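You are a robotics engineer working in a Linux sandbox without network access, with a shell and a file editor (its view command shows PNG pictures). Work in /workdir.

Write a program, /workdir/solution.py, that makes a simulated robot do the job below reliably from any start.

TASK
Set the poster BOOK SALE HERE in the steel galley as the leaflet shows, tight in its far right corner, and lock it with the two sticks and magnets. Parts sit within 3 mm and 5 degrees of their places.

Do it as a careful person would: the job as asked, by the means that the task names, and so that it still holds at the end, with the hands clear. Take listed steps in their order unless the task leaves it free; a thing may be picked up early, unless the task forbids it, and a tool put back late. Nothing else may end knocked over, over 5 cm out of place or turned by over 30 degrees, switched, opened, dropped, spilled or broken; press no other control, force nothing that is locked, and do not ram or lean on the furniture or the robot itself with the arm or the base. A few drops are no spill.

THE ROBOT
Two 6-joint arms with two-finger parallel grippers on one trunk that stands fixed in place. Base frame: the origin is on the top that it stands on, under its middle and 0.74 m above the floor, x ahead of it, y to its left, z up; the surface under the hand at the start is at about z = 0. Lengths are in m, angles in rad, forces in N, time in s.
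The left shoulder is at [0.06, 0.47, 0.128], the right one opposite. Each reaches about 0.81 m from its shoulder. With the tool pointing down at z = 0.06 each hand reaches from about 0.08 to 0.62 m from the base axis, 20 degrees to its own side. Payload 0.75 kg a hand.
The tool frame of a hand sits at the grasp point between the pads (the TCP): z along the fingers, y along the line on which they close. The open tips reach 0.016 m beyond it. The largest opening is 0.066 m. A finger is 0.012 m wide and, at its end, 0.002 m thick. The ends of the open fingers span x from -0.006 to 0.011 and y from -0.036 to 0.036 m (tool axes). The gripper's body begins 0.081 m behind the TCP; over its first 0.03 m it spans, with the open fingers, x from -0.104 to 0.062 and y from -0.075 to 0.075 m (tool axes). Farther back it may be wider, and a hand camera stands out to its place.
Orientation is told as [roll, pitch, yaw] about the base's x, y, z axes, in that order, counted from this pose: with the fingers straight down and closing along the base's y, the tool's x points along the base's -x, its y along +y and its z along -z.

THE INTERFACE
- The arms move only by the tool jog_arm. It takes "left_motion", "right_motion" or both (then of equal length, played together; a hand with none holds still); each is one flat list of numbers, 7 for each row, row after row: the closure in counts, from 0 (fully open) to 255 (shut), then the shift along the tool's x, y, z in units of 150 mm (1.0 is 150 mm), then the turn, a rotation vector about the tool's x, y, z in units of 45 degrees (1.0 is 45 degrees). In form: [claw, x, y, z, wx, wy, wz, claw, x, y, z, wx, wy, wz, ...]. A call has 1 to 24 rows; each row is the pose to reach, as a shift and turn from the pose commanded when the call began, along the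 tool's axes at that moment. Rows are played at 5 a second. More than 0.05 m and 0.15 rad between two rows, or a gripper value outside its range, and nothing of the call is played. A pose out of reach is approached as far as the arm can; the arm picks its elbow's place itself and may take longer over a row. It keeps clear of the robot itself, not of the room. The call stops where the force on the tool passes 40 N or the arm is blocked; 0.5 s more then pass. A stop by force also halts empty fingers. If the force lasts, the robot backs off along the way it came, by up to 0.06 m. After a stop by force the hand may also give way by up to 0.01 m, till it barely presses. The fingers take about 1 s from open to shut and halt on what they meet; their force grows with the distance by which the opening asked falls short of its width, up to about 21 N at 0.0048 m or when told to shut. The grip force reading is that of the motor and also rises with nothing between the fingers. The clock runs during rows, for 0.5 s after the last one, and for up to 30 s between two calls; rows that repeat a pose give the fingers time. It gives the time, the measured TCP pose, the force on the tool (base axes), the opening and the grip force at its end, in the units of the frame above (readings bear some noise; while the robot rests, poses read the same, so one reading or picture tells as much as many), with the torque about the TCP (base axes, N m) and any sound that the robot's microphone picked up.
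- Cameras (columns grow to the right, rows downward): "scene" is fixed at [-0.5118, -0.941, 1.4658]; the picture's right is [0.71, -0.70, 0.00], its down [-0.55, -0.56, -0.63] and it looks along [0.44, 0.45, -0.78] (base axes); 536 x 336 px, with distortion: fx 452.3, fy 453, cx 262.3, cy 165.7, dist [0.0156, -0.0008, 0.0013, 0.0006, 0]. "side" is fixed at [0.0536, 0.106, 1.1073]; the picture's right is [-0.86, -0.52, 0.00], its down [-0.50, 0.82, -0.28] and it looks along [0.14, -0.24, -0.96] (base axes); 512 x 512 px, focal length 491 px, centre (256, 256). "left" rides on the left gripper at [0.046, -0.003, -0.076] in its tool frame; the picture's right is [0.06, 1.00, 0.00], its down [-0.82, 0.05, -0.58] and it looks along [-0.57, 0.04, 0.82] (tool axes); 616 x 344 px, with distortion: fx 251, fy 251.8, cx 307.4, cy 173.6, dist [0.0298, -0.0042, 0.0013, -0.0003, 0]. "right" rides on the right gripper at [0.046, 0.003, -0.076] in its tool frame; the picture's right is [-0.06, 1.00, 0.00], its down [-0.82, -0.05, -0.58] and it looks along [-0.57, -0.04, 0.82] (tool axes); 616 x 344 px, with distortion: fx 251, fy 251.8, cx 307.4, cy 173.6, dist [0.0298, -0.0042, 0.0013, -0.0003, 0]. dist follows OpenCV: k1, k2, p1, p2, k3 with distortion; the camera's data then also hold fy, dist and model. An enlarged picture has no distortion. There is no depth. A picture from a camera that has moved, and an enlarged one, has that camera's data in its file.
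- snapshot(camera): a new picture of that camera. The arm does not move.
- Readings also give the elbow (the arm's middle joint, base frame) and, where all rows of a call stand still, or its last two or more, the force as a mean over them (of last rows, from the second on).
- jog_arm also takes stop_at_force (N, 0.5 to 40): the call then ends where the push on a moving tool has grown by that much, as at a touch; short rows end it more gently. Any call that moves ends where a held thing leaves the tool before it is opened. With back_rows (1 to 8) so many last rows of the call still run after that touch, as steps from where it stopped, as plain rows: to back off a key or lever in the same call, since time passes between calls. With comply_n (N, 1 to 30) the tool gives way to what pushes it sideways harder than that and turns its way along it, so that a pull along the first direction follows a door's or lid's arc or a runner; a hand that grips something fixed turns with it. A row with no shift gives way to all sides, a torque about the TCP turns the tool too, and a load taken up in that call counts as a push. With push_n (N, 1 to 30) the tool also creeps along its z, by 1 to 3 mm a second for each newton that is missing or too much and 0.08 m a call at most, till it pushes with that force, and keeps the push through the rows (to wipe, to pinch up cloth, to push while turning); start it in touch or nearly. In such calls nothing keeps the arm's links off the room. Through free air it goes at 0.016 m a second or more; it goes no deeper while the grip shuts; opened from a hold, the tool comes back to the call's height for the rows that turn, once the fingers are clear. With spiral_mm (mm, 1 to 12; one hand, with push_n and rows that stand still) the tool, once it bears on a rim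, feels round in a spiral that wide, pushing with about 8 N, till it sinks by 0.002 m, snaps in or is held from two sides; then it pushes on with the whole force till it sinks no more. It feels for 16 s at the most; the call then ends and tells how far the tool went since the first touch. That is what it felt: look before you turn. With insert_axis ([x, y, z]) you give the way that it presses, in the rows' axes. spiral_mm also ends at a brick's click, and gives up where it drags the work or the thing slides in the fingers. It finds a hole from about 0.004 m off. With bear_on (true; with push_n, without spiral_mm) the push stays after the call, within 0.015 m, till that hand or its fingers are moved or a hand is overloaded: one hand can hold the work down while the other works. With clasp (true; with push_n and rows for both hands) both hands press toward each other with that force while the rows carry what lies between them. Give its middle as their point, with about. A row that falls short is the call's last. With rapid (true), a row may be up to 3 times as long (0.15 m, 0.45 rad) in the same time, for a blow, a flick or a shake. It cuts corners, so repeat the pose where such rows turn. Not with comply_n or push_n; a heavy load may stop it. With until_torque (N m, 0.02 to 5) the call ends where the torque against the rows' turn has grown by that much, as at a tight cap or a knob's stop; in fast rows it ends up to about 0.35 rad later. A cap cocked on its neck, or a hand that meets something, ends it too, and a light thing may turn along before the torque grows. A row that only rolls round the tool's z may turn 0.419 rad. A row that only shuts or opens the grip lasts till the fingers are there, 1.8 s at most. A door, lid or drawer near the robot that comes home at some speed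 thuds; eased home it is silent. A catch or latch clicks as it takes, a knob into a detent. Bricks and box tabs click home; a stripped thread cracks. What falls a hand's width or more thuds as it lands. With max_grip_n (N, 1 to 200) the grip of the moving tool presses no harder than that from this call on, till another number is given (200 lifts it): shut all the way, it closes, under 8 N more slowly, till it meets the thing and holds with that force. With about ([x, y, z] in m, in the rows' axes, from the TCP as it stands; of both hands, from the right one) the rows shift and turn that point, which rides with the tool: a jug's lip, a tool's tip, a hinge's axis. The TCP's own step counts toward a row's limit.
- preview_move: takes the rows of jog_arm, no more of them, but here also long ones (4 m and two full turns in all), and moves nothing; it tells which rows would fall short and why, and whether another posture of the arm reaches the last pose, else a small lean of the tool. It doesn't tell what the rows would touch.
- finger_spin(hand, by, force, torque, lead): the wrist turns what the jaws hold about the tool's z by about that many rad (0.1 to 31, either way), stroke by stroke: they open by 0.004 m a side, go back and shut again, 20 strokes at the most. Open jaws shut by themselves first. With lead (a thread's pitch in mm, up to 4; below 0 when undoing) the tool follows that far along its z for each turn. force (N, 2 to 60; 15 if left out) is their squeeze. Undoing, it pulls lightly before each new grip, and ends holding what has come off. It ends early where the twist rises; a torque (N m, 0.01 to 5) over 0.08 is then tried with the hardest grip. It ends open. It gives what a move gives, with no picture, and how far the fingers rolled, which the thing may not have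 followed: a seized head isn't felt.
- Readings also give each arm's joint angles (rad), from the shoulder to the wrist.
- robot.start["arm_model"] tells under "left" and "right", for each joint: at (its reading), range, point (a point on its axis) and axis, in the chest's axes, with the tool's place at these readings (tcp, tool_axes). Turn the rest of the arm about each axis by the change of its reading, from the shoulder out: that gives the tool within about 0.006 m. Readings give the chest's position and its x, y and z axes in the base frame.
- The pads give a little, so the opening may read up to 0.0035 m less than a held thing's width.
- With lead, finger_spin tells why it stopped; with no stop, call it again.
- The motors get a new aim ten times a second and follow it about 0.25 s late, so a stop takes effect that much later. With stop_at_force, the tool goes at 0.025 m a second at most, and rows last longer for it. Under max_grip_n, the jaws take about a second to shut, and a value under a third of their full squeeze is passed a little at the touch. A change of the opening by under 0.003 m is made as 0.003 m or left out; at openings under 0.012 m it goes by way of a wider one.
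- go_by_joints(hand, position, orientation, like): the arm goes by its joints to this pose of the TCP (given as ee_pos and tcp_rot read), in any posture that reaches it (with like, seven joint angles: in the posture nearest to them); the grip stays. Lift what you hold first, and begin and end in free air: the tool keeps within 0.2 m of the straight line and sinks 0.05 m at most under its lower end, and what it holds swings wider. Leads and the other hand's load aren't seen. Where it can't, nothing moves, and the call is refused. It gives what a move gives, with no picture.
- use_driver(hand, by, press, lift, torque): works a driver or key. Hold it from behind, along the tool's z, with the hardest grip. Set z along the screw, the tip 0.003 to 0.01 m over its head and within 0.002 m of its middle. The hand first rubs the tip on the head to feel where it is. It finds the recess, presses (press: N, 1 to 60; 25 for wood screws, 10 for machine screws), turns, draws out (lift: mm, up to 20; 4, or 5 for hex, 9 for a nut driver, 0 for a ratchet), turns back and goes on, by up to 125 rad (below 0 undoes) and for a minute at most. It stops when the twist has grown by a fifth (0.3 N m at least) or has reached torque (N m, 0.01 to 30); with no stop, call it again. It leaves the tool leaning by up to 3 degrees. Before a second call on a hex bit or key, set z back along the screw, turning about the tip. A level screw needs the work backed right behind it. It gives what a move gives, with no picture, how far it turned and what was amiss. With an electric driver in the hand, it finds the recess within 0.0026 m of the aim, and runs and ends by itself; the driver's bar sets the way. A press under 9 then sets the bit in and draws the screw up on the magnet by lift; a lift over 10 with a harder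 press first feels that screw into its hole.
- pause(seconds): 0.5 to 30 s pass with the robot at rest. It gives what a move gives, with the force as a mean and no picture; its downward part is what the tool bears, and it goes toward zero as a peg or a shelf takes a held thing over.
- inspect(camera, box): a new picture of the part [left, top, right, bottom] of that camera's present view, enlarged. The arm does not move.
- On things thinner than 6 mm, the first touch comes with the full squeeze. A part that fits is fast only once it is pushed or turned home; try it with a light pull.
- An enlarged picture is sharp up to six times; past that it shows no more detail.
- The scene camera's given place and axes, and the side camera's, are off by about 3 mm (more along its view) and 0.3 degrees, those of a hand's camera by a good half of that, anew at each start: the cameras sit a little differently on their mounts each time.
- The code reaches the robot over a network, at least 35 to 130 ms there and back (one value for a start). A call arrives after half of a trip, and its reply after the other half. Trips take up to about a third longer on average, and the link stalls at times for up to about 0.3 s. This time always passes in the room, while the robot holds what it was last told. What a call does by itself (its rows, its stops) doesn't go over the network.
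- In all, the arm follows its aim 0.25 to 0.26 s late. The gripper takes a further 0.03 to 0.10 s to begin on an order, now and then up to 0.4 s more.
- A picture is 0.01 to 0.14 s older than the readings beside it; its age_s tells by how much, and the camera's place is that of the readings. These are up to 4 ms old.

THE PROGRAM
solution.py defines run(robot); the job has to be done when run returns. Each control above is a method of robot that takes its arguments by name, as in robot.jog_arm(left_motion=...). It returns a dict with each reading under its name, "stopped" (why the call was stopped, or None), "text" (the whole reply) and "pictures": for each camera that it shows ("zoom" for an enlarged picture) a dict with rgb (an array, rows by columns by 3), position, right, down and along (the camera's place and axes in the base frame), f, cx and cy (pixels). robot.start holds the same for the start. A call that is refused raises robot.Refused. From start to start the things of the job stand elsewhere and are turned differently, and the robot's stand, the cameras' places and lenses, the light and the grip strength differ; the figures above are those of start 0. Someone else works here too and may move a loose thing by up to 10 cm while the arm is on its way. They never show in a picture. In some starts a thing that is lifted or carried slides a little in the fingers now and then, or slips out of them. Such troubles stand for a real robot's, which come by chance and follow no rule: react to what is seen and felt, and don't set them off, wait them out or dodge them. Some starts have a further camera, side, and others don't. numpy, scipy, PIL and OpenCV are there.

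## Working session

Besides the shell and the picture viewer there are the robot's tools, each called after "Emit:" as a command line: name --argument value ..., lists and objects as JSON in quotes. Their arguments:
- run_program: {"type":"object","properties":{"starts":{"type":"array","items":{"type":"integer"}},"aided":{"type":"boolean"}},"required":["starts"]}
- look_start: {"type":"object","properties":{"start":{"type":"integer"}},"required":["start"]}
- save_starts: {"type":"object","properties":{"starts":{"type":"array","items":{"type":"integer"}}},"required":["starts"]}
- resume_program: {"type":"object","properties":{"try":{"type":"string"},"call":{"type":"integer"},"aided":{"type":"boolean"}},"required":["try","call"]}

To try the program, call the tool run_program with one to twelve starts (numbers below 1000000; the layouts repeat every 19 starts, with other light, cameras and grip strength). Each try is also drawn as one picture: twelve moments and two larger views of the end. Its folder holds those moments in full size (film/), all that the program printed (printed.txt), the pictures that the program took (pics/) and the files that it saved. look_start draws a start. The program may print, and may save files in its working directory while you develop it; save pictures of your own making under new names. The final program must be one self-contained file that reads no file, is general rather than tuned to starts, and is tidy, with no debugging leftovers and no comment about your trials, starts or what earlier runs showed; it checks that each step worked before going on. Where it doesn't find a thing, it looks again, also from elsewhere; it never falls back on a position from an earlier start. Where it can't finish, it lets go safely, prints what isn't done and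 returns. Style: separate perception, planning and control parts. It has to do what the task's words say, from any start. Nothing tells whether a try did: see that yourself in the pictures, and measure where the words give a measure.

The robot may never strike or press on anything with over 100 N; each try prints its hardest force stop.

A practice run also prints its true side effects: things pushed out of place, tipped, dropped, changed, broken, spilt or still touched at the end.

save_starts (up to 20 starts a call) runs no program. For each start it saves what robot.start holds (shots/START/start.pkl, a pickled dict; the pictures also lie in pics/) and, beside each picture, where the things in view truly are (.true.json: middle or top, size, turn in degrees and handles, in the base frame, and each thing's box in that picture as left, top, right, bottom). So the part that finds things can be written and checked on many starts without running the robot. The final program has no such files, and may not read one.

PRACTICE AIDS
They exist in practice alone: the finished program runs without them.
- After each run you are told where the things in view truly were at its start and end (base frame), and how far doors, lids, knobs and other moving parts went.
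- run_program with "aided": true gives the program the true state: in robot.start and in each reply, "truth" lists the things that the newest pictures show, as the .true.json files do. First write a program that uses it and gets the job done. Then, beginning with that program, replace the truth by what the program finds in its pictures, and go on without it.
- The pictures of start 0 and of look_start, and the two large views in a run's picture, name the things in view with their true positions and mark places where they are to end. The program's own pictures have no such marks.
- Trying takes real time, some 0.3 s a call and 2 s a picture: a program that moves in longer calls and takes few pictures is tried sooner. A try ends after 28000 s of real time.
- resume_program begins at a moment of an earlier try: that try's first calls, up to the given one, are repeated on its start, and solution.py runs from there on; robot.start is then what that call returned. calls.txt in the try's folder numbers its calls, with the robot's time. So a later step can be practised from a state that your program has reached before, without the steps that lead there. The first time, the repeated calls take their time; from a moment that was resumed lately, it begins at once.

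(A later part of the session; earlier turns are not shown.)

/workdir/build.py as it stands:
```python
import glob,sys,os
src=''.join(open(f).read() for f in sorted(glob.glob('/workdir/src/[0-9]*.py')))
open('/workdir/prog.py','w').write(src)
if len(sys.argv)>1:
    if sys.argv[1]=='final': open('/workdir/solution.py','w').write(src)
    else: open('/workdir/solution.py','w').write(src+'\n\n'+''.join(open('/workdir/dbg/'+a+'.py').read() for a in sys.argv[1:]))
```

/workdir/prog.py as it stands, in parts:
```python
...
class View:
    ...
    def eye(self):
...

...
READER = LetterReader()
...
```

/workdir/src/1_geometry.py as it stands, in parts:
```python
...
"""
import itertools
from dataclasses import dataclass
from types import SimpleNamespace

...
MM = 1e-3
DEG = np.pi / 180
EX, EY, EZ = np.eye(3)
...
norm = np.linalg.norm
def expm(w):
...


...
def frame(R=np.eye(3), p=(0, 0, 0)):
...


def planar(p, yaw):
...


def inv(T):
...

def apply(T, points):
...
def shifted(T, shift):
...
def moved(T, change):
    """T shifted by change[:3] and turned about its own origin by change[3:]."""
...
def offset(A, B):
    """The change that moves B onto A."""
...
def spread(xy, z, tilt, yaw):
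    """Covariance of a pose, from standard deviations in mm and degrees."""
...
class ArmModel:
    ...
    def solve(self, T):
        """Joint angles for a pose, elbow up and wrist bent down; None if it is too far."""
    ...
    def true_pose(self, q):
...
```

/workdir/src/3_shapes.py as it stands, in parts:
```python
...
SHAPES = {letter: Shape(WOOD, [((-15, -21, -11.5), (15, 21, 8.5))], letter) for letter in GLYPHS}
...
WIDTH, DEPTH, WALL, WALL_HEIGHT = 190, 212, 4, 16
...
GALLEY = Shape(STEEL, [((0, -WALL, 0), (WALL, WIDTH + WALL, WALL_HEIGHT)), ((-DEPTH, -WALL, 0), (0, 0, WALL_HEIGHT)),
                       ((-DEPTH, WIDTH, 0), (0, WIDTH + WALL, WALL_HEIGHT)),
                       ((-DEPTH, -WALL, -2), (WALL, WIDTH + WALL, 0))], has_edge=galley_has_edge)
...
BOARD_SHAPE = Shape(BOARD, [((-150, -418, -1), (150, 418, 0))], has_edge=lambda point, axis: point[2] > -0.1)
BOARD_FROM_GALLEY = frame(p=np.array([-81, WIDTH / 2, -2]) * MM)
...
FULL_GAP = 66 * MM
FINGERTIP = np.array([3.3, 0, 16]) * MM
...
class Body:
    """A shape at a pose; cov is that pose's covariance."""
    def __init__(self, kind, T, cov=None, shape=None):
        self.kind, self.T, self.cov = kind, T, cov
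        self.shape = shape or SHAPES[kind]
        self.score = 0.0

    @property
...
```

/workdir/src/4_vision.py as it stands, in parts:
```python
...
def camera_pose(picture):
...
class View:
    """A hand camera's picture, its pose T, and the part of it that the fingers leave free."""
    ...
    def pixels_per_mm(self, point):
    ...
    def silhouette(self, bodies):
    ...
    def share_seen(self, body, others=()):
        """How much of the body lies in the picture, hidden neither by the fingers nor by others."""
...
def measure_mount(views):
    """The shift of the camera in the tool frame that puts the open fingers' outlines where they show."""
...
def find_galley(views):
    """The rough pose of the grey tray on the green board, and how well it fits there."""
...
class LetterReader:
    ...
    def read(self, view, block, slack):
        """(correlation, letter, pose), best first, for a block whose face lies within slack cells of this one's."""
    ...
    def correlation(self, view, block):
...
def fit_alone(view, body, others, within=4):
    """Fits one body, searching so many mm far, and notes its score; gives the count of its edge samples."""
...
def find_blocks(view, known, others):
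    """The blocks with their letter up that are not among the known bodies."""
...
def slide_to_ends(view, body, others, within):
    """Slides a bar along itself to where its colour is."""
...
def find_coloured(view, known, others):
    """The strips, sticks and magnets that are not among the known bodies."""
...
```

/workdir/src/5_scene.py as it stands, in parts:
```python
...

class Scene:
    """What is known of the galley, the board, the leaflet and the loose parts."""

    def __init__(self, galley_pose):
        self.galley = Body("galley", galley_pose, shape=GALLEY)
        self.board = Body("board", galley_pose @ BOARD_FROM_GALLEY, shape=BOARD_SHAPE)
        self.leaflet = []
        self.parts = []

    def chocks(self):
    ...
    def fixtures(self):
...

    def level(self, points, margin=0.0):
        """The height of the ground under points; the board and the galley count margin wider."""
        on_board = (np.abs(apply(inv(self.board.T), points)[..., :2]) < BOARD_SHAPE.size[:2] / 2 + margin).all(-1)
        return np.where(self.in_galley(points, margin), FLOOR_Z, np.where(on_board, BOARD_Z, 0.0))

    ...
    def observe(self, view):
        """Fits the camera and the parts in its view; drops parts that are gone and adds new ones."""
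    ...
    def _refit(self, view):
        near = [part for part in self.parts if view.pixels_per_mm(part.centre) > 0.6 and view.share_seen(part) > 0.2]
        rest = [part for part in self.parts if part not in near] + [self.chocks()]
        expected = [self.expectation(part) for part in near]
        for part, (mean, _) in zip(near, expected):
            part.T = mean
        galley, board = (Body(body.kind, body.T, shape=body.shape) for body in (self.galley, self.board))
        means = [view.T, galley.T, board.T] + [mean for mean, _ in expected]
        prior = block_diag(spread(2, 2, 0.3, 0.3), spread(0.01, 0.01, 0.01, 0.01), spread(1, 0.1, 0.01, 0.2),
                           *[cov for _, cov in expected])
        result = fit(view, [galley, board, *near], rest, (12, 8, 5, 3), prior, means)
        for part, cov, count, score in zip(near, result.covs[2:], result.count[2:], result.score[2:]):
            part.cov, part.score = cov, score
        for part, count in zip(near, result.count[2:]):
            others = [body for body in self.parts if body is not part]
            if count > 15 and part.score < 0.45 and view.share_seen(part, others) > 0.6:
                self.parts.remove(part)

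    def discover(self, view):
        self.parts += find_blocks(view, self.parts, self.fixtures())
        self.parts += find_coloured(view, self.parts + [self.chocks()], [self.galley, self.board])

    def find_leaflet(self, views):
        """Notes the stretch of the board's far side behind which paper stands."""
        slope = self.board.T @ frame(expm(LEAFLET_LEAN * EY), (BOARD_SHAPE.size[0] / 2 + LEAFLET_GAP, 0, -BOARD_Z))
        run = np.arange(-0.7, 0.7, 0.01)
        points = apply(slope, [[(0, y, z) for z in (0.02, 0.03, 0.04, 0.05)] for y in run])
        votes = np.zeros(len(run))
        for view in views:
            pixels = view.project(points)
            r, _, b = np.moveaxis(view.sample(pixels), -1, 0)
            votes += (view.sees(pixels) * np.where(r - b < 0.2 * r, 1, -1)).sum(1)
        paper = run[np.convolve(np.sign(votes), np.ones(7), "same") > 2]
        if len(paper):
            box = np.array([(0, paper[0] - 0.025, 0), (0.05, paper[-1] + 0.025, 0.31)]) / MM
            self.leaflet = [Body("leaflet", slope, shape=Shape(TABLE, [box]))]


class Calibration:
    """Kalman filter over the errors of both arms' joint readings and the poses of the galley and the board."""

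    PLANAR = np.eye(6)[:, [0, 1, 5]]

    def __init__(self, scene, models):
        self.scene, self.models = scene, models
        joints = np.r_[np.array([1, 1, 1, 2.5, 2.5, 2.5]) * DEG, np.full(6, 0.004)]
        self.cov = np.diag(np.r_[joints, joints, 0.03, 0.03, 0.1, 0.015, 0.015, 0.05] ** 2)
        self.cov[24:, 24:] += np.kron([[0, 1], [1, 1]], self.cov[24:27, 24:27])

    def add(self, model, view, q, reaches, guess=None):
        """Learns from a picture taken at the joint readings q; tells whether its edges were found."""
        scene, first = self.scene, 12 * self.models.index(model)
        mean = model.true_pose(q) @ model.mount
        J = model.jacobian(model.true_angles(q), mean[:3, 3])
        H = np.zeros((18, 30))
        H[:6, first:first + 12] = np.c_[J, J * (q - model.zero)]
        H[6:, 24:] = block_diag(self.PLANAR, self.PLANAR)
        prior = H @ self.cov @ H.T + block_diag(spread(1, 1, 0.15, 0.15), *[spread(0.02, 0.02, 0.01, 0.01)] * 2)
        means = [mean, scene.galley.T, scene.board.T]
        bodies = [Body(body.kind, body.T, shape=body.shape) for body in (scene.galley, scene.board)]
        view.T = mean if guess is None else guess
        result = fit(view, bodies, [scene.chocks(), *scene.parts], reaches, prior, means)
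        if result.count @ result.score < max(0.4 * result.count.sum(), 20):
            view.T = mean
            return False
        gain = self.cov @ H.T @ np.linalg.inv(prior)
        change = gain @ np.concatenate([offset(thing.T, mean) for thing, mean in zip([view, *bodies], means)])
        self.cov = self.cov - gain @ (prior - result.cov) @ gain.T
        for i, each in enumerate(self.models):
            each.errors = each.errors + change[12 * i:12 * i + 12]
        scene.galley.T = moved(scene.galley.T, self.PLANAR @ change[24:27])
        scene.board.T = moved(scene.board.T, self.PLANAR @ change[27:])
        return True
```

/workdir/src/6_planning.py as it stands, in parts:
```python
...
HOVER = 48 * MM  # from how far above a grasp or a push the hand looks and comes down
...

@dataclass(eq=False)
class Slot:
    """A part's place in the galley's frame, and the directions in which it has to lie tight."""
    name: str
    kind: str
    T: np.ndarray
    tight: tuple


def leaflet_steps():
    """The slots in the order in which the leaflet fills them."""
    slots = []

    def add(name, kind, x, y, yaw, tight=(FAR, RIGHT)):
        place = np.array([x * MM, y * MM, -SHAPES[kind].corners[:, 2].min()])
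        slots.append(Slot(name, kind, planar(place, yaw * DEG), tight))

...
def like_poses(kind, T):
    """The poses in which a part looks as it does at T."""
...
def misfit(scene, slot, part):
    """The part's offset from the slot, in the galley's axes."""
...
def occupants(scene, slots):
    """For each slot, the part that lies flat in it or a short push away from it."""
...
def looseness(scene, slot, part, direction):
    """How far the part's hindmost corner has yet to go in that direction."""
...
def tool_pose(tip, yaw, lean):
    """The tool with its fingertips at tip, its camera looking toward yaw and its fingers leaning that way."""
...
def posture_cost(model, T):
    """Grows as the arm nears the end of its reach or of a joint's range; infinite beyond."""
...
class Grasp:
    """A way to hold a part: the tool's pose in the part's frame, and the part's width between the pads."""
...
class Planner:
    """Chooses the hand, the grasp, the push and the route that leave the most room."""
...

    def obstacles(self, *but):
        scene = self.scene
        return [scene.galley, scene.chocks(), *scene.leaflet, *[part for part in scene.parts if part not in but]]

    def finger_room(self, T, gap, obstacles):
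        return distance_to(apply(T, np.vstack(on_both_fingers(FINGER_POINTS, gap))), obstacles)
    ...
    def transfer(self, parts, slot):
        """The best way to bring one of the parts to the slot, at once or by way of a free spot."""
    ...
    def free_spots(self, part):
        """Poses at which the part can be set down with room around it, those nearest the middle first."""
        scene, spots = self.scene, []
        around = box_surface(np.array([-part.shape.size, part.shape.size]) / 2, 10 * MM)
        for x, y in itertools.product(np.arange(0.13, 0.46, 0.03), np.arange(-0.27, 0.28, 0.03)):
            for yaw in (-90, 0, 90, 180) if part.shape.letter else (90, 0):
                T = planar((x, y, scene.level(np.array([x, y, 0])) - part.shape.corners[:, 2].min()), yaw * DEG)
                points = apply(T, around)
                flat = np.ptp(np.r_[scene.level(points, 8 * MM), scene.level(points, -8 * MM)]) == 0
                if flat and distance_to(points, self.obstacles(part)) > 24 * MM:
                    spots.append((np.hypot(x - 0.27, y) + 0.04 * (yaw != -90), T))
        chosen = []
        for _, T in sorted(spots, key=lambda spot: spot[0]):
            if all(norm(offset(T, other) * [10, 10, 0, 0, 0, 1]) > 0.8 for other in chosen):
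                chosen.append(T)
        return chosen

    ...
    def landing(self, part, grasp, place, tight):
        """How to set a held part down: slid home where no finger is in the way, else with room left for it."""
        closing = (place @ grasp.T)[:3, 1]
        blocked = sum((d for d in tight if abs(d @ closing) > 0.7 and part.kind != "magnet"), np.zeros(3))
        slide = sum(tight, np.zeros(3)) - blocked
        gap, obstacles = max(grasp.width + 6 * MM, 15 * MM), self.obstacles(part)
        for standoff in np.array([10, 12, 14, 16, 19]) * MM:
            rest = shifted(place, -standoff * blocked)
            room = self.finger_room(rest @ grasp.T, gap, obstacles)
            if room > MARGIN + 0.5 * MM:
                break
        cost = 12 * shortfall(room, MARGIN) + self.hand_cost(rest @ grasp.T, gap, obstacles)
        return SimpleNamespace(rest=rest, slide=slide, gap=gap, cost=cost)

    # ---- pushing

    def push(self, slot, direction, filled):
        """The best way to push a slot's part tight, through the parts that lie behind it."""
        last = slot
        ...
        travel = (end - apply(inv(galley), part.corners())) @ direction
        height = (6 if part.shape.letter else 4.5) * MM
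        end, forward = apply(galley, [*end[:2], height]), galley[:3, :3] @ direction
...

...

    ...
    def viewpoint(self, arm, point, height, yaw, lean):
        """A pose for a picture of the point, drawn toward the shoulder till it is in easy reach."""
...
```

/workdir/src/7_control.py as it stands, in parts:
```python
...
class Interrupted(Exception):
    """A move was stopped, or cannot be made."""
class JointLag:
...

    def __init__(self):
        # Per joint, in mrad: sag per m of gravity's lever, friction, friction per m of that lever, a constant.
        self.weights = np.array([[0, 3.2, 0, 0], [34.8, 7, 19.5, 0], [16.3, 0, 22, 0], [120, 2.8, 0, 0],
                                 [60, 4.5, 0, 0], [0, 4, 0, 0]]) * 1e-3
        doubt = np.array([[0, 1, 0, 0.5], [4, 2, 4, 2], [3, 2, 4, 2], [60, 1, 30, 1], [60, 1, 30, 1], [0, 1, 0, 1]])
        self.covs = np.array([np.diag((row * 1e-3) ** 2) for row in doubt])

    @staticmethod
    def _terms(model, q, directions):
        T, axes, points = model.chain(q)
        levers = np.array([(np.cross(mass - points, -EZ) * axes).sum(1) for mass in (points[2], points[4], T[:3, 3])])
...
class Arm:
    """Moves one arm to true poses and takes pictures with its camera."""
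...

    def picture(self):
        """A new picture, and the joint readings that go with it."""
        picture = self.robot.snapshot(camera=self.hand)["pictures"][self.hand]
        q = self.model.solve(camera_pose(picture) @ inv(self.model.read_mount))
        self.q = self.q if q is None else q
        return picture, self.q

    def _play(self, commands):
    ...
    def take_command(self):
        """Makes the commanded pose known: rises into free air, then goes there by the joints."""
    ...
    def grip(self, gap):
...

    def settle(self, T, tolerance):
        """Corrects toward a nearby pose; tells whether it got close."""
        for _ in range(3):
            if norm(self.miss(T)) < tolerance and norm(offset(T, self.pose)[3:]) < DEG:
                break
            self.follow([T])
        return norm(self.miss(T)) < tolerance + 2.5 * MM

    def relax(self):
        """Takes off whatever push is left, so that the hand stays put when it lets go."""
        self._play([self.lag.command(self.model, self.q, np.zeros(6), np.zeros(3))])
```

```bash
cd /workdir
python - <<'EOF'
p='/workdir/src/5_scene.py'; s=open(p).read()
s=s.replace('''    def __init__(self, galley_pose):
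        self.galley = Body("galley", galley_pose, shape=GALLEY)
        self.board = Body("board", galley_pose @ BOARD_FROM_GALLEY, shape=BOARD_SHAPE)
        self.leaflet = []
        self.parts = []
''','''    def __init__(self):
        self.galley = self.board = None
        self.leaflet = []
        self.parts = []
        self.lost = []  # parts that have left their places and have not been found again

    def set_galley(self, T):
        self.galley = Body("galley", T, shape=GALLEY)
        self.board = Body("board", T @ BOARD_FROM_GALLEY, shape=BOARD_SHAPE)
''')
s=s.replace('''    def level(self, points''','''    def obstacles(self, *but):
        fixed = [self.galley, self.chocks(), *self.leaflet] if self.galley else []
        return fixed + [part for part in self.parts if part not in but]

    def level(self, points''')
s=s.replace('''        for part, count in zip(near, result.count[2:]):
            others = [body for body in self.parts if body is not part]
            if count > 15 and part.score < 0.45 and view.share_seen(part, others) > 0.6:
                self.parts.remove(part)

    def discover(self, view):
        self.parts += find_blocks(view, self.parts, self.fixtures())
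        self.parts += find_coloured(view, self.parts + [self.chocks()], [self.galley, self.board])
''','''        for part, count in zip(near, result.count[2:]):
            others = [body for body in self.parts if body is not part]
            seen = view.share_seen(part, others) if count > 15 else 0
            if seen > 0.6 and part.score < 0.45:
                self.lose(part)
            elif seen > 0.8 and part.shape.letter and view.pixels_per_mm(part.centre) > 1.1:
                self._proofread(view, part, others + self.fixtures())

    def _proofread(self, view, block, others):
        """Checks a block's letter from close by, and which way up a nearly symmetric one is."""
        match, letter, pose = READER.read(view, block.T, 0)[0]
        if match > max(0.7, READER.correlation(view, block) + 0.08):
            block.kind, block.shape, block.T = letter, SHAPES[letter], pose
        if block.kind in "SH":
            ways = [Body(block.kind, block.T @ planar((0, 0, 0), turn), spread(1, 1, 1, 1)) for turn in (0, np.pi)]
            for way in ways:
                fit_alone(view, way, others, 0)
            block.upright += (ways[0].score - ways[1].score) * view.pixels_per_mm(block.centre) ** 2
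            if block.upright < 0:
                block.T, block.upright = ways[1].T, -block.upright

    def lose(self, part):
        if part in self.parts:
            self.parts.remove(part)
        self.lost.append(part)

    def discover(self, view):
        found = find_blocks(view, self.parts, self.fixtures())
        found += find_coloured(view, self.parts + found + [self.chocks()], [self.galley, self.board])
        self.parts += found
        for part in found:
            alike = [other for other in self.lost if other.kind == part.kind]
            if alike:
                self.lost.remove(min(alike, key=lambda other: norm(other.centre - part.centre)))

    def measure_load(self, view, tool, load):
        """Fits the held part, whose pose is told in the tool frame, and hides it from later fits."""
        axes = block_diag(tool[:3, :3], tool[:3, :3])
        cov = axes @ np.diag(np.r_[np.array([5, 0.7, 4]) * MM, np.array([1.5, 8, 1.5]) * DEG] ** 2) @ axes.T
        others, best = self.parts + self.fixtures(), None
        for shift, turn in ((0, 0), (0, 15), (0, -15), (8, 0), (-8, 0), (0, 30), (0, -30)):
            slip = frame(expm(turn * DEG * EY), FINGERTIP + shift * MM * EX) @ frame(p=-FINGERTIP)
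            body = Body(load.kind, tool @ slip @ load.T, cov)
            if body.shape.is_bar:
                slide_to_ends(view, body, others, 25 * MM)
            fit_alone(view, body, others)
            best = body if best is None or body.score > best.score + 0.05 else best
            if best.score > 0.7:
                break
        load.score = best.score
        if best.score > 0.4:
            load.T = inv(tool) @ best.T
        view.free &= 1 - cv2.dilate(view.silhouette([Body(load.kind, tool @ load.T)]), np.ones((9, 9), np.uint8))
''')
open(p,'w').write(s)
p='/workdir/src/3_shapes.py'; s=open(p).read()
s=s.replace('''        self.score = 0.0
''','''        self.score = 0.0  # the share of its edges that the latest picture showed where expected
        self.upright = 0.0  # the evidence that a nearly symmetric letter is this way up
''')
open(p,'w').write(s)
p='/workdir/src/6_planning.py'; s=open(p).read()
s=s.replace('''    def obstacles(self, *but):
        scene = self.scene
        return [scene.galley, scene.chocks(), *scene.leaflet, *[part for part in scene.parts if part not in but]]

''','').replace('self.obstacles(','self.scene.obstacles(')
s=s.replace('height = (6 if part.shape.letter else 4.5) * MM','height = (4.5 if part.shape.letter else 3.2) * MM')
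s=s.replace('''        return SimpleNamespace(rest=rest, slide=slide, gap=gap, cost=cost)''','''        low = shifted(rest @ grasp.T, 4 * MM * EZ - 7 * MM * slide)
        return SimpleNamespace(rest=rest, slide=slide, gap=gap, cost=cost, low=low, hover=shifted(low, 40 * MM * EZ))''')
open(p,'w').write(s)
p='/workdir/src/7_control.py'; s=open(p).read()
s=s[:s.index('''
    def relax(self)''')]
s=s.replace('''    def picture(self):
        """A new picture, and the joint readings that go with it."""
        picture = self.robot.snapshot(camera=self.hand)["pictures"][self.hand]
        q = self.model.solve(camera_pose(picture) @ inv(self.model.read_mount))
        self.q = self.q if q is None else q
        return picture, self.q
''','''    def shoot(self):
        picture = self.robot.snapshot(camera=self.hand)["pictures"][self.hand]
        q = self.model.solve(camera_pose(picture) @ inv(self.model.read_mount))
        self.q = self.q if q is None else q
        return Shot(picture, self.model, self.q, self.gap)
''')
s=s.replace('''    def settle(self, T, tolerance):
        """Corrects toward a nearby pose; tells whether it got close."""
        for _ in range(3):
            if norm(self.miss(T)) < tolerance and norm(offset(T, self.pose)[3:]) < DEG:
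                break
            self.follow([T])
        return norm(self.miss(T)) < tolerance + 2.5 * MM
''','''    def reach(self, T, tolerance, gap=None):
        """Goes straight to a pose and corrects till the fingertips are within the tolerance, or nearly."""
        for _ in range(4):
            self.follow([T], gap)
            if norm(self.miss(T)) < tolerance and norm(offset(T, self.pose)[3:]) < DEG:
                break
        if norm(self.miss(T)) > tolerance + 3 * MM:
            raise Interrupted("something is in the hand's way")

    def descend(self, T, hover, gap=None):
        """Comes down from above, lining up first where the fingers are still clear of everything."""
        self.reach(moved(T, 0.5 * offset(hover, T)), 2.5 * MM, gap)
        self.reach(T, 1.5 * MM)
''')
open(p,'w').write(s)
p='/workdir/src/5_scene.py'; s=open(p).read()
s=s.replace('''class Scene:
''','''@dataclass
class Shot:
    """A hand camera's picture, with the joint readings and the finger gap that go with it."""
    picture: dict
    model: ArmModel
    q: np.ndarray
    gap: float

    def view(self):
        view = View(self.picture, self.model.mount, self.gap)
        view.T = self.model.true_pose(self.q) @ self.model.mount
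        return view


class Scene:
''',1)
s=s.replace('''    def add(self, model, view, q, reaches, guess=None):
        """Learns from a picture taken at the joint readings q; tells whether its edges were found."""
        scene, first = self.scene, 12 * self.models.index(model)
        mean = model.true_pose(q) @ model.mount
''','''    def add(self, shot, reaches, correction=np.eye(4)):
        """Learns from a picture, starting from its pose so corrected; tells whether its edges were found."""
        scene, model, q, view = self.scene, shot.model, shot.q, shot.view()
        first, mean = 12 * self.models.index(model), view.T
''').replace("view.T = mean if guess is None else guess","view.T = correction @ mean").replace('''            view.T = mean
            return False''','''            return False''')
open(p,'w').write(s)
EOF
cat > src/8_job.py <<'EOF'


# ======================================================================================
# The job
# ======================================================================================

class Stuck(Exception):
    """The job cannot be finished."""


class Job:
    """Looks, does the first step of the leaflet that is not yet right, and looks again."""

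    TIGHT, STILL_TIGHT, ALLOWED = 1.2 * MM, 1.9 * MM, 2.6 * MM

    def __init__(self, robot):
        self.arms = [Arm(robot, "right"), Arm(robot, "left")]
        self.scene = Scene()
        self.planner = Planner(self.scene, self.arms)
        self.slots = leaflet_steps()
        self.done = set()
        self.tries = Counter()
        self.carrying = None  # the transfer under way
        self.load = None  # the held part, in the tool frame
        self.looked_from = None  # the hand and the pose of the latest look, while nothing has moved since
        self.approaches = 0

    # ---- moving about and looking

    def travel(self, arm, goal, gap=None):
        self.looked_from = None
        if arm.command is None:
            arm.take_command()
        if norm(offset(goal, arm.pose) * [1, 1, 0.5, 0.1, 0.1, 0.1]) > 0.08:
            arm.model.local_fix = np.eye(4)
        route = self.planner.route(arm, goal, self.load)
        if route is None:
            raise Interrupted("no route")
        arm.follow(route[:1])  if route[0][2, 3] > arm.pose[2, 3] + 10 * MM else None
        arm.follow(route[1:], gap)

    def park(self, arm):
        home = tool_pose(arm.model.shoulder + [0.2, 0, 0.06], 0, 0)
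        if norm(offset(home, arm.pose)[:3]) > 0.04:
            self.travel(arm, home, FULL_GAP)

    def go(self, arm, goal):
        """Brings one hand to a pose, with the other out of its way."""
        self.park(self.arms[1 - self.arms.index(arm)])
        self.travel(arm, goal, None if self.load else FULL_GAP)

    def look(self, arm):
        arm.model.local_fix = np.eye(4)
        view = arm.shoot().view()
        expected = view.T
        if self.load:
            self.scene.measure_load(view, arm.pose, self.load)
        self.scene.observe(view)
        arm.model.local_fix = view.T @ inv(expected)
        self.looked_from = arm

    def visit(self, arm, viewpoints):
        """Goes to each (point, height, yaw, lean) in turn that the hand can reach."""
        for point, height, yaw, lean in viewpoints:
            pose = self.planner.viewpoint(arm, point, height, yaw * DEG, lean * DEG)
            if pose is not None:
                self.go(arm, pose)
                yield arm

    @staticmethod
    def sweep(arm, x=0.3, facing=-90, height=0.235):
        side = arm.model.side
        return [(np.array([x, side * y]), height, facing * side, -10) for y in np.arange(0.56, -0.05, -0.075)]

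    def survey(self):
        """Finds the galley, learns the arms' errors on it, and finds the parts."""
        scene, shots, found = self.scene, {}, {}
        for arm in self.arms:
            shots[arm] = []
            for x in (0.3, 0.42, 0.18):
                shots[arm] += [arm.shoot() for _ in self.visit(arm, self.sweep(arm, x))][::-1]
                found[arm], quality = find_galley(shot.view() for shot in shots[arm])
                if quality > 0.2:
                    break
            else:
                raise Stuck("the galley is not to be seen")
            middle, side = apply(found[arm], [-DEPTH * MM / 2, WIDTH * MM / 2, 0]), arm.model.side
            around = [(middle, 0.13, -90 * side, 5), (middle + 0.05 * EX, 0.08, -80 * side, 30),
                      (middle + 0.06 * EX, 0.09, 0, 25), (middle, 0.15, 0, -10), (middle, 0.11, 90 * side, -20)]
            shots[arm][3:3] = [arm.shoot() for _ in self.visit(arm, around)]
            tips = [(View(shot.picture, arm.model.mount, shot.gap), shot.gap) for shot in shots[arm][:10]]
            arm.model.mount = shifted(arm.model.mount, measure_mount(tips))
        calibrate(scene, [(shots[arm], found[arm]) for arm in self.arms])
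        everything = [shot for arm in self.arms for shot in shots[arm]]
        for shot in everything:
            scene.observe(shot.view())
        scene.lost.clear()
        scene.find_leaflet(shot.view() for shot in everything)

    def search_near(self, part):
        """Looks all round the place from which a part has gone."""
        for arm in sorted(self.arms, key=lambda arm: norm(arm.model.shoulder - part.centre))[:1]:
            ways = [(0, 0, 0.12), (0, 0, 0.2), (-0.08, 0, 0.17), (0, 0.09, 0.17), (0.08, 0, 0.17), (0, -0.09, 0.17)]
            facing = -60 * arm.model.side
            for _ in self.visit(arm, [(part.centre + [dx, dy, 0], height, facing * (i % 2), -5)
                                      for i, (dx, dy, height) in enumerate(ways)]):
                self.look(arm)
                if part not in self.scene.lost:
                    return
        self.scene.lost.remove(part)

    def search_everywhere(self, kind):
        """Goes over the table again, lower and from elsewhere, till a loose part of that kind shows."""
        for x, facing in ((0.42, -90), (0.18, -90), (0.3, 90), (0.5, 0), (0.3, 0), (0.12, 0)):
            for arm in self.arms:
                for _ in self.visit(arm, self.sweep(arm, x, facing, 0.15)):
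                    self.look(arm)
                    if self.loose(kind):
                        return
        raise Stuck(f"no {kind} is to be found")

    # ---- what is to be done next

    def loose(self, kind):
        placed = occupants(self.scene, self.slots).values()
        return [part for part in self.scene.parts if part.kind == kind and part not in placed]

    def next_plan(self):
        """A plan for the first slot that is not right; None when all are."""
        filled = occupants(self.scene, self.slots)
        for slot in self.slots:
            part = filled.get(slot)
            if part is None:
                return slot, self.fetch_plan(slot)
            slack = [looseness(self.scene, slot, part, direction) for direction in slot.tight]
            d = misfit(self.scene, slot, part)
            pushes = self.tries[slot, "push"]
            limit = self.ALLOWED if pushes >= 4 else self.STILL_TIGHT if slot in self.done else self.TIGHT
            astray = len(slot.tight) == 1 and norm(np.cross(slot.tight[0], d[:3] * [1, 1, 0])) > limit + 0.6 * MM
            if astray or (max(slack) > limit and pushes >= 7):
                return slot, self.planner.transfer([part], slot)
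            if max(slack) > limit:
                return slot, self.planner.push(slot, slot.tight[np.argmax(slack)], filled)
            self.done.add(slot)
        return None, None

    def fetch_plan(self, slot):
        self.done.discard(slot)
        if not self.loose(slot.kind):
            self.search_everywhere(slot.kind)
        return self.planner.transfer(self.loose(slot.kind), slot)

    # ---- doing it

    def pick(self, plan):
        arm, part = plan.arm, plan.part
        arm.descend(part.T @ plan.grasp.T, plan.hover, plan.gap)
        arm.grip(0)
        if not -5 * MM < arm.gap - plan.grasp.width < 3 * MM:
            arm.grip(plan.gap)
            raise Interrupted("the grasp missed")
        miss = arm.miss(part.T @ plan.grasp.T) @ arm.pose[:3, :3]
        self.load = Body(part.kind, shifted(inv(plan.grasp.T), -miss * [1, 0, 1]))
        self.carrying = plan
        self.scene.parts.remove(part)
        arm.follow([plan.hover])

    def deliver(self):
        """Carries the held part over its place, looks at both, and sets it down."""
        plan, load, arm = self.carrying, self.load, self.carrying.arm
        for attempt in range(4):
            landing = self.planner.landing_of(arm, load, plan)
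            if attempt and norm(offset(landing.hover, arm.pose) * [1, 1, 0.5, 0.1, 0.1, 0.1]) < 15 * MM:
                break
            self.go(arm, landing.hover)
            self.check_load()
            self.look(arm)
        arm.descend(landing.low, landing.hover)
        self.check_load()
        home = shifted(landing.rest @ inv(load.T), 2 * MM * landing.slide)
        arm.follow([shifted(home, 2.5 * MM * EZ), shifted(home, -2 * MM * EZ)], force=landing.slide - EZ, pace=6 * MM)
        self.let_go(landing.rest, landing.gap)
        self.withdraw(arm)

    def check_load(self):
        if self.carrying.arm.gap < self.carrying.grasp.width - 5.5 * MM:
            raise Interrupted("the part has slipped out")

    def let_go(self, T, gap):
        part, arm = self.carrying.part, self.carrying.arm
        part.T, part.cov = T, spread(2, 0.5, 1, 2)
        self.scene.parts.append(part)
        self.carrying = self.load = None
        arm.grip(gap)

    def push(self, slot, plan):
        arm = plan.arm
        arm.descend(plan.start, plan.hover, plan.gap)
        force = min(1 + self.tries[slot, "push"], 4) + 5 * any(each.kind == "magnet" for each in plan.parts)
        arm.follow([shifted(plan.end, 2 * MM * plan.direction)], force=force * plan.direction, pace=7 * MM)
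        for each, part in plan.parts.items():
            along = self.scene.galley.T[:3, :3] @ misfit(self.scene, each, part)[:3] @ plan.direction
            part.T, part.cov = shifted(part.T, -along * plan.direction), spread(2, 0.5, 1, 3)
        self.withdraw(arm, -6 * MM * plan.direction)

    def withdraw(self, arm, back=np.zeros(3)):
        """Lifts the hand off the work, opens it and looks at the result."""
        clear = shifted(arm.pose, back)
        arm.follow([clear, shifted(clear, 25 * MM * EZ), shifted(clear, HOVER * EZ)])
        arm.grip(FULL_GAP)
        self.look(arm)

    def step(self):
        """Does one thing toward the goal; tells whether the goal is reached."""
        if self.load:
            self.deliver()
            return False
        if self.scene.lost:
            self.search_near(self.scene.lost[0])
            return False
        slot, plan = self.next_plan()
        if slot is None:
            return True
        if plan is None or self.tries[slot, "all"] > 30:
            raise Stuck(f"no way was found to set {slot.name}")
        near = norm(offset(plan.hover, plan.arm.pose) * [1, 1, 0.5, 0.1, 0.1, 0.1]) < 25 * MM
        if not (near and self.looked_from is plan.arm):
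            self.approaches += 1
            self.tries[slot, "all"] += self.approaches > 3
            self.go(plan.arm, plan.hover)
            self.look(plan.arm)
            return False
        self.approaches, self.looked_from = 0, None
        self.tries[slot, "all"] += 1
        try:
            if isinstance(plan, Push):
                self.tries[slot, "push"] += 1
                self.push(slot, plan)
            else:
                self.tries[slot, "push"] = 0
                self.pick(plan)
        except Interrupted:
            self.planner.failures.append(plan.hover)
            raise
        return False

    def recover(self):
        """After a setback: brings the hands up, and finds out what they hold and what has changed."""
        for arm in self.arms:
            low = arm.pose[2, 3] < 0.06
            if arm.command is None:
                arm.take_command()
            elif low:
                arm.follow([shifted(arm.pose, HOVER * EZ)])
            holder = self.carrying and self.carrying.arm is arm
            if holder and arm.gap < self.carrying.grasp.width - 5.5 * MM:
                self.carrying.part.T = arm.pose @ self.load.T
                self.scene.lose(self.carrying.part)
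                self.carrying = self.load = None
            elif holder or not low:
                continue
            arm.grip(FULL_GAP)
            self.look(arm)

    def work(self):
        for arm in self.arms:
            arm.take_command()
        self.survey()
        setbacks, shaken = 0, False
        while setbacks < 40:
            try:
                if shaken:
                    self.recover()
                shaken = False
                if self.step():
                    return
            except Interrupted as reason:
                print("Setback:", reason)
                setbacks, shaken = setbacks + 1, True
        raise Stuck("too many setbacks")


def run(robot):
    job = Job(robot)
    try:
        job.work()
        print("The poster is set and locked.")
    except (Stuck, Interrupted) as reason:
        print(f"Stopped: {reason}. Not done:", ", ".join(slot.name for slot in job.slots if slot not in job.done))
    for arm in job.arms:
        job.park(arm)
EOF
python - <<'EOF'
p='/workdir/src/1_geometry.py'; s=open(p).read()
s=s.replace("import itertools\n","import itertools\nfrom collections import Counter\n"); open(p,'w').write(s)
p='/workdir/src/5_scene.py'; s=open(p).read()
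s+='''

def calibrate(scene, surveys):
    """Learns the arms' errors and the galley's pose; a survey is an arm's shots and where it saw the galley."""
    models = [shots[0].model for shots, _ in surveys]
    scene.set_galley(surveys[0][1])
    calibration = Calibration(scene, models)
    for shots, galley in surveys:
        used = 0
        for shot in shots:
            correction = np.eye(4) if used else scene.galley.T @ inv(galley)
            used += calibration.add(shot, (24, 16, 10, 6, 3, 3) if used < 4 else (14, 8, 5, 3), correction)
    calibration = Calibration(scene, models)
    for shots, _ in surveys:
        for shot in shots:
            calibration.add(shot, (6, 4, 3))
'''
open(p,'w').write(s)
p='/workdir/src/6_planning.py'; s=open(p).read()
s=s.replace('''    # ---- pushing
''','''    def landing_of(self, arm, load, plan):
        """The landing for the part as it now sits in the hand; where its place is ruled out, a free spot."""
        grasp = Grasp(inv(load.T), plan.grasp.width, 0)

        def priced(place, tight):
            landing = self.landing(plan.part, grasp, place, tight)
            landing.cost += posture_cost(arm.model, landing.hover)
            return landing

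        best = priced(plan.place, plan.tight)
        if best.cost > 25:
            spots = [plan.part.T] + [T for spot in self.free_spots(plan.part)[:12] for T in like_poses(load.kind, spot)]
            best = min([best] + [priced(spot, []) for spot in spots], key=lambda landing: landing.cost)
        return best

    # ---- pushing
''')
open(p,'w').write(s)
EOF
cat > dbg/rec.py <<'EOF'
import os as _os, pickle as _pk, time as _time, traceback as _tb
np.set_printoptions(precision=1, suppress=True, linewidth=200)
class Recorder:
    def __init__(s, robot):
        s.r=robot; s.Refused=robot.Refused; s.start=robot.start; s.f=open('calls.pkl','wb'); s.n=0; s.npic=0; s.t=0
        _pk.dump({k:v for k,v in robot.start.items() if k!='pictures'}|{'pictures':{c:{k:v for k,v in p.items() if k!='rgb'} for c,p in robot.start['pictures'].items()}},s.f)
    def __getattr__(s, name):
        def call(**kw):
            s.n+=1
            try: r=getattr(s.r,name)(**kw)
            except s.Refused as e:
                _pk.dump((name,kw,str(e)),s.f); raise
            s.t=r.get('t',s.t)
            c={k:v for k,v in r.items() if k!='pictures'}
            c['pictures']={cam:{k:v for k,v in p.items() if k!='rgb'}|{'sum':int(p['rgb'].sum())} for cam,p in (r.get('pictures') or {}).items()}
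            s.npic+=len(c['pictures'])
            _pk.dump((name,kw,c),s.f); s.f.flush()
            return r
        return call
REC=None
LOG=open('log.txt','w') if 'runs' in _os.getcwd() else None
def say(*a):
    print(f'[{REC.n} p{REC.npic} t{REC.t:.0f}]' if REC else '',*a,file=LOG,flush=True)
_run=run
def run(robot):
    global REC
    REC=Recorder(robot); t0=_time.time()
    try: _run(REC)
    except Exception: _tb.print_exc(); print(_tb.format_exc()[-900:])
    print('wall %.0f cpu %.0f calls %d pics %d'%(_time.time()-t0,_time.process_time(),REC.n,REC.npic))
_follow=Arm.follow
def follow(s,poses,gap=None,force=None,pace=0.042):
    d=offset(poses[-1],s.pose)
    _follow(s,poses,gap,force,pace)
    say('   follow',s.hand[0],d[:3]*1e3,'to',apply(poses[-1],FINGERTIP)*1e3,'miss',s.miss(poses[-1])*1e3,'rot %.1f'%(norm(offset(poses[-1],s.pose)[3:])/DEG),'F' if force is not None else '','gap %.1f'%(s.gap*1e3))
Arm.follow=follow
EOF
cat > dbg/surveyonly.py <<'EOF'
def work(s):
    for arm in s.arms: arm.take_command()
    s.survey()
    for a in s.arms: say(a.lag.weights*1e3)
Job.work=work
EOF
python build.py rec surveyonly; python -c "import solution"
```

```text
(no output)
```

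Emit:
run_program --starts '[0,1,2,3]'

```text
start 0: the program ran to its end; ended at 90 s after 61 calls; force stops 0; side effects: none; picture: runs/008_start0/film.png
truly, at the start (base frame, m): letter b block middle [0.214, -0.514, 0.018], turned -48.0 degrees; letter o block middle [0.165, 0.277, 0.012], turned -160.0 degrees; letter o block middle [0.486, -0.431, 0.021], turned 97.0 degrees; letter k block middle [0.255, 0.134, 0.021], turned -93.0 degrees; thin spacing strip middle [0.492, 0.001, 0.017], turned -72.0 degrees; letter s block middle [0.17, -0.23, 0.012], turned 46.0 degrees; letter a block middle [0.397, 0.342, 0.019], turned -168.0 degrees; letter l block middle [0.316, 0.163, 0.021], turned -116.0 degrees; letter e block middle [0.176, 0.031, 0.012], turned -133.0 degrees; thin spacing strip middle [0.449, 0.177, 0.017], turned -172.0 degrees; letter h block middle [0.496, 0.228, 0.021], turned 149.0 degrees; letter e block middle [0.229, -0.432, 0.021], turned -124.0 degrees; letter r block middle [0.236, -0.23, 0.021], turned 49.0 degrees; letter e block middle [0.379, -0.514, 0.018], turned 84.0 degrees; long side stick middle [0.405, -0.295, 0.017], turned -90.0 degrees; short foot stick middle [0.492, -0.257, 0.017], turned -89.0 degrees
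truly, at the end (base frame, m): letter b block middle [0.214, -0.514, 0.018], turned -48.0 degrees; letter o block middle [0.165, 0.277, 0.012], turned -160.0 degrees; letter o block middle [0.486, -0.431, 0.021], turned 97.0 degrees; letter k block middle [0.255, 0.134, 0.021], turned -93.0 degrees; thin spacing strip middle [0.492, 0.001, 0.017], turned -72.0 degrees; letter s block middle [0.17, -0.23, 0.012], turned 46.0 degrees; letter a block middle [0.397, 0.342, 0.019], turned -168.0 degrees; letter l block middle [0.316, 0.163, 0.021], turned -116.0 degrees; letter e block middle [0.176, 0.031, 0.012], turned -133.0 degrees; thin spacing strip middle [0.449, 0.177, 0.017], turned -172.0 degrees; letter h block middle [0.496, 0.228, 0.021], turned 149.0 degrees; letter e block middle [0.229, -0.432, 0.021], turned -124.0 degrees; letter r block middle [0.236, -0.23, 0.021], turned 49.0 degrees; letter e block middle [0.379, -0.514, 0.018], turned 84.0 degrees; long side stick middle [0.405, -0.295, 0.017], turned -90.0 degrees; short foot stick middle [0.492, -0.257, 0.017], turned -89.0 degrees
The poster is set and locked.
wall 146 cpu 10 calls 61 pics 28

start 1: the program ran to its end; ended at 89 s after 61 calls; force stops 0; side effects: none; picture: runs/008_start1/film.png
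truly, at the start (base frame, m): letter b block middle [0.137, -0.113, 0.012], turned 33.0 degrees; letter o block middle [0.166, 0.276, 0.012], turned 139.0 degrees; letter o block middle [0.339, -0.396, 0.021], turned -25.0 degrees; letter k block middle [0.199, 0.375, 0.018], turned 41.0 degrees; thin spacing strip middle [0.405, 0.165, 0.017], turned -90.0 degrees; letter s block middle [0.256, -0.238, 0.021], turned 22.0 degrees; letter a block middle [0.336, 0.212, 0.021], turned 45.0 degrees; letter l block middle [0.365, 0.36, 0.021], turned -50.0 degrees; letter e block middle [0.238, 0.135, 0.021], turned 75.0 degrees; thin spacing strip middle [0.5, 0.151, 0.017], turned -99.0 degrees; letter h block middle [0.357, 0.273, 0.021], turned 7.0 degrees; letter e block middle [0.186, -0.317, 0.016], turned -107.0 degrees; letter r block middle [0.271, -0.171, 0.021], turned 103.0 degrees; letter e block middle [0.427, -0.416, 0.021], turned 171.0 degrees; long side stick middle [0.405, -0.245, 0.017], turned -90.0 degrees; short foot stick middle [0.46, -0.245, 0.017], turned -90.0 degrees
truly, at the end (base frame, m): letter b block middle [0.137, -0.113, 0.012], turned 33.0 degrees; letter o block middle [0.166, 0.276, 0.012], turned 139.0 degrees; letter o block middle [0.339, -0.396, 0.021], turned -25.0 degrees; letter k block middle [0.199, 0.375, 0.018], turned 41.0 degrees; thin spacing strip middle [0.405, 0.165, 0.017], turned -90.0 degrees; letter s block middle [0.256, -0.238, 0.021], turned 22.0 degrees; letter a block middle [0.336, 0.212, 0.021], turned 45.0 degrees; letter l block middle [0.365, 0.36, 0.021], turned -50.0 degrees; letter e block middle [0.238, 0.135, 0.021], turned 75.0 degrees; thin spacing strip middle [0.5, 0.151, 0.017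], turned -99.0 degrees; letter h block middle [0.357, 0.273, 0.021], turned 7.0 degrees; letter e block middle [0.186, -0.317, 0.016], turned -107.0 degrees; letter r block middle [0.271, -0.171, 0.021], turned 103.0 degrees; letter e block middle [0.427, -0.416, 0.021], turned 171.0 degrees; long side stick middle [0.405, -0.245, 0.017], turned -90.0 degrees; short foot stick middle [0.46, -0.245, 0.017], turned -90.0 degrees
The poster is set and locked.
wall 146 cpu 10 calls 61 pics 28

start 2: the program ran to its end; ended at 92 s after 61 calls; force stops 0; side effects: none; picture: runs/008_start2/film.png
truly, at the start (base frame, m): letter b block middle [0.215, -0.276, 0.021], turned 24.0 degrees; letter o block middle [0.217, 0.417, 0.021], turned -180.0 degrees; letter o block middle [0.358, -0.211, 0.021], turned 77.0 degrees; letter k block middle [0.089, 0.213, 0.012], turned 133.0 degrees; thin spacing strip middle [0.383, 0.352, 0.017], turned -160.0 degrees; letter s block middle [0.275, -0.147, 0.021], turned 30.0 degrees; letter a block middle [0.508, 0.233, 0.021], turned 87.0 degrees; letter l block middle [0.514, 0.17, 0.02], turned 123.0 degrees; letter e block middle [0.254, 0.203, 0.021], turned -113.0 degrees; thin spacing strip middle [0.44, 0.433, 0.017], turned 176.0 degrees; letter h block middle [0.325, 0.478, 0.021], turned 91.0 degrees; letter e block middle [0.163, 0.076, 0.012], turned -144.0 degrees; letter r block middle [0.195, -0.101, 0.017], turned 127.0 degrees; letter e block middle [0.463, -0.349, 0.021], turned 154.0 degrees; long side stick middle [0.405, -0.145, 0.017], turned -90.0 degrees; short foot stick middle [0.46, -0.131, 0.017], turned -111.0 degrees
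truly, at the end (base frame, m): letter b block middle [0.215, -0.276, 0.021], turned 24.0 degrees; letter o block middle [0.217, 0.417, 0.021], turned -180.0 degrees; letter o block middle [0.358, -0.211, 0.021], turned 77.0 degrees; letter k block middle [0.089, 0.213, 0.012], turned 133.0 degrees; thin spacing strip middle [0.383, 0.352, 0.017], turned -160.0 degrees; letter s block middle [0.275, -0.147, 0.021], turned 30.0 degrees; letter a block middle [0.508, 0.233, 0.021], turned 87.0 degrees; letter l block middle [0.514, 0.17, 0.02], turned 123.0 degrees; letter e block middle [0.254, 0.203, 0.021], turned -113.0 degrees; thin spacing strip middle [0.44, 0.433, 0.017], turned 176.0 degrees; letter h block middle [0.325, 0.478, 0.021], turned 91.0 degrees; letter e block middle [0.163, 0.076, 0.012], turned -144.0 degrees; letter r block middle [0.195, -0.101, 0.017], turned 127.0 degrees; letter e block middle [0.463, -0.349, 0.021], turned 154.0 degrees; long side stick middle [0.405, -0.145, 0.017], turned -90.0 degrees; short foot stick middle [0.46, -0.131, 0.017], turned -111.0 degrees
The poster is set and locked.
wall 144 cpu 10 calls 61 pics 28

start 3: the program ran to its end; ended at 90 s after 61 calls; force stops 0; side effects: none; picture: runs/008_start3/film.png
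truly, at the start (base frame, m): letter b block middle [0.218, -0.307, 0.021], turned 18.0 degrees; letter o block middle [0.217, 0.395, 0.017], turned 93.0 degrees; letter o block middle [0.312, -0.283, 0.021], turned 89.0 degrees; letter k block middle [0.146, -0.087, 0.012], turned 52.0 degrees; thin spacing strip middle [0.481, 0.02, 0.017], turned 79.0 degrees; letter s block middle [0.255, -0.254, 0.021], turned -90.0 degrees; letter a block middle [0.322, 0.347, 0.021], turned -167.0 degrees; letter l block middle [0.386, 0.342, 0.021], turned -170.0 degrees; letter e block middle [0.282, 0.113, 0.021], turned -21.0 degrees; thin spacing strip middle [0.505, 0.344, 0.017], turned -51.0 degrees; letter h block middle [0.5, 0.124, 0.021], turned 88.0 degrees; letter e block middle [0.127, -0.191, 0.012], turned 172.0 degrees; letter r block middle [0.218, -0.193, 0.021], turned 19.0 degrees; letter e block middle [0.346, -0.35, 0.021], turned -79.0 degrees; long side stick middle [0.385, -0.219, 0.017], turned -93.0 degrees; short foot stick middle [0.468, -0.334, 0.017], turned -101.0 degrees
truly, at the end (base frame, m): letter b block middle [0.218, -0.307, 0.021], turned 18.0 degrees; letter o block middle [0.217, 0.395, 0.017], turned 93.0 degrees; letter o block middle [0.312, -0.283, 0.021], turned 89.0 degrees; letter k block middle [0.146, -0.087, 0.012], turned 52.0 degrees; thin spacing strip middle [0.481, 0.02, 0.017], turned 79.0 degrees; letter s block middle [0.255, -0.254, 0.021], turned -90.0 degrees; letter a block middle [0.322, 0.347, 0.021], turned -167.0 degrees; letter l block middle [0.386, 0.342, 0.021], turned -170.0 degrees; letter e block middle [0.282, 0.113, 0.021], turned -21.0 degrees; thin spacing strip middle [0.505, 0.344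, 0.017], turned -51.0 degrees; letter h block middle [0.5, 0.124, 0.021], turned 88.0 degrees; letter e block middle [0.127, -0.191, 0.012], turned 172.0 degrees; letter r block middle [0.218, -0.193, 0.021], turned 19.0 degrees; letter e block middle [0.346, -0.35, 0.021], turned -79.0 degrees; long side stick middle [0.385, -0.219, 0.017], turned -93.0 degrees; short foot stick middle [0.468, -0.334, 0.017], turned -101.0 degrees
The poster is set and locked.
wall 145 cpu 10 calls 61 pics 28
```

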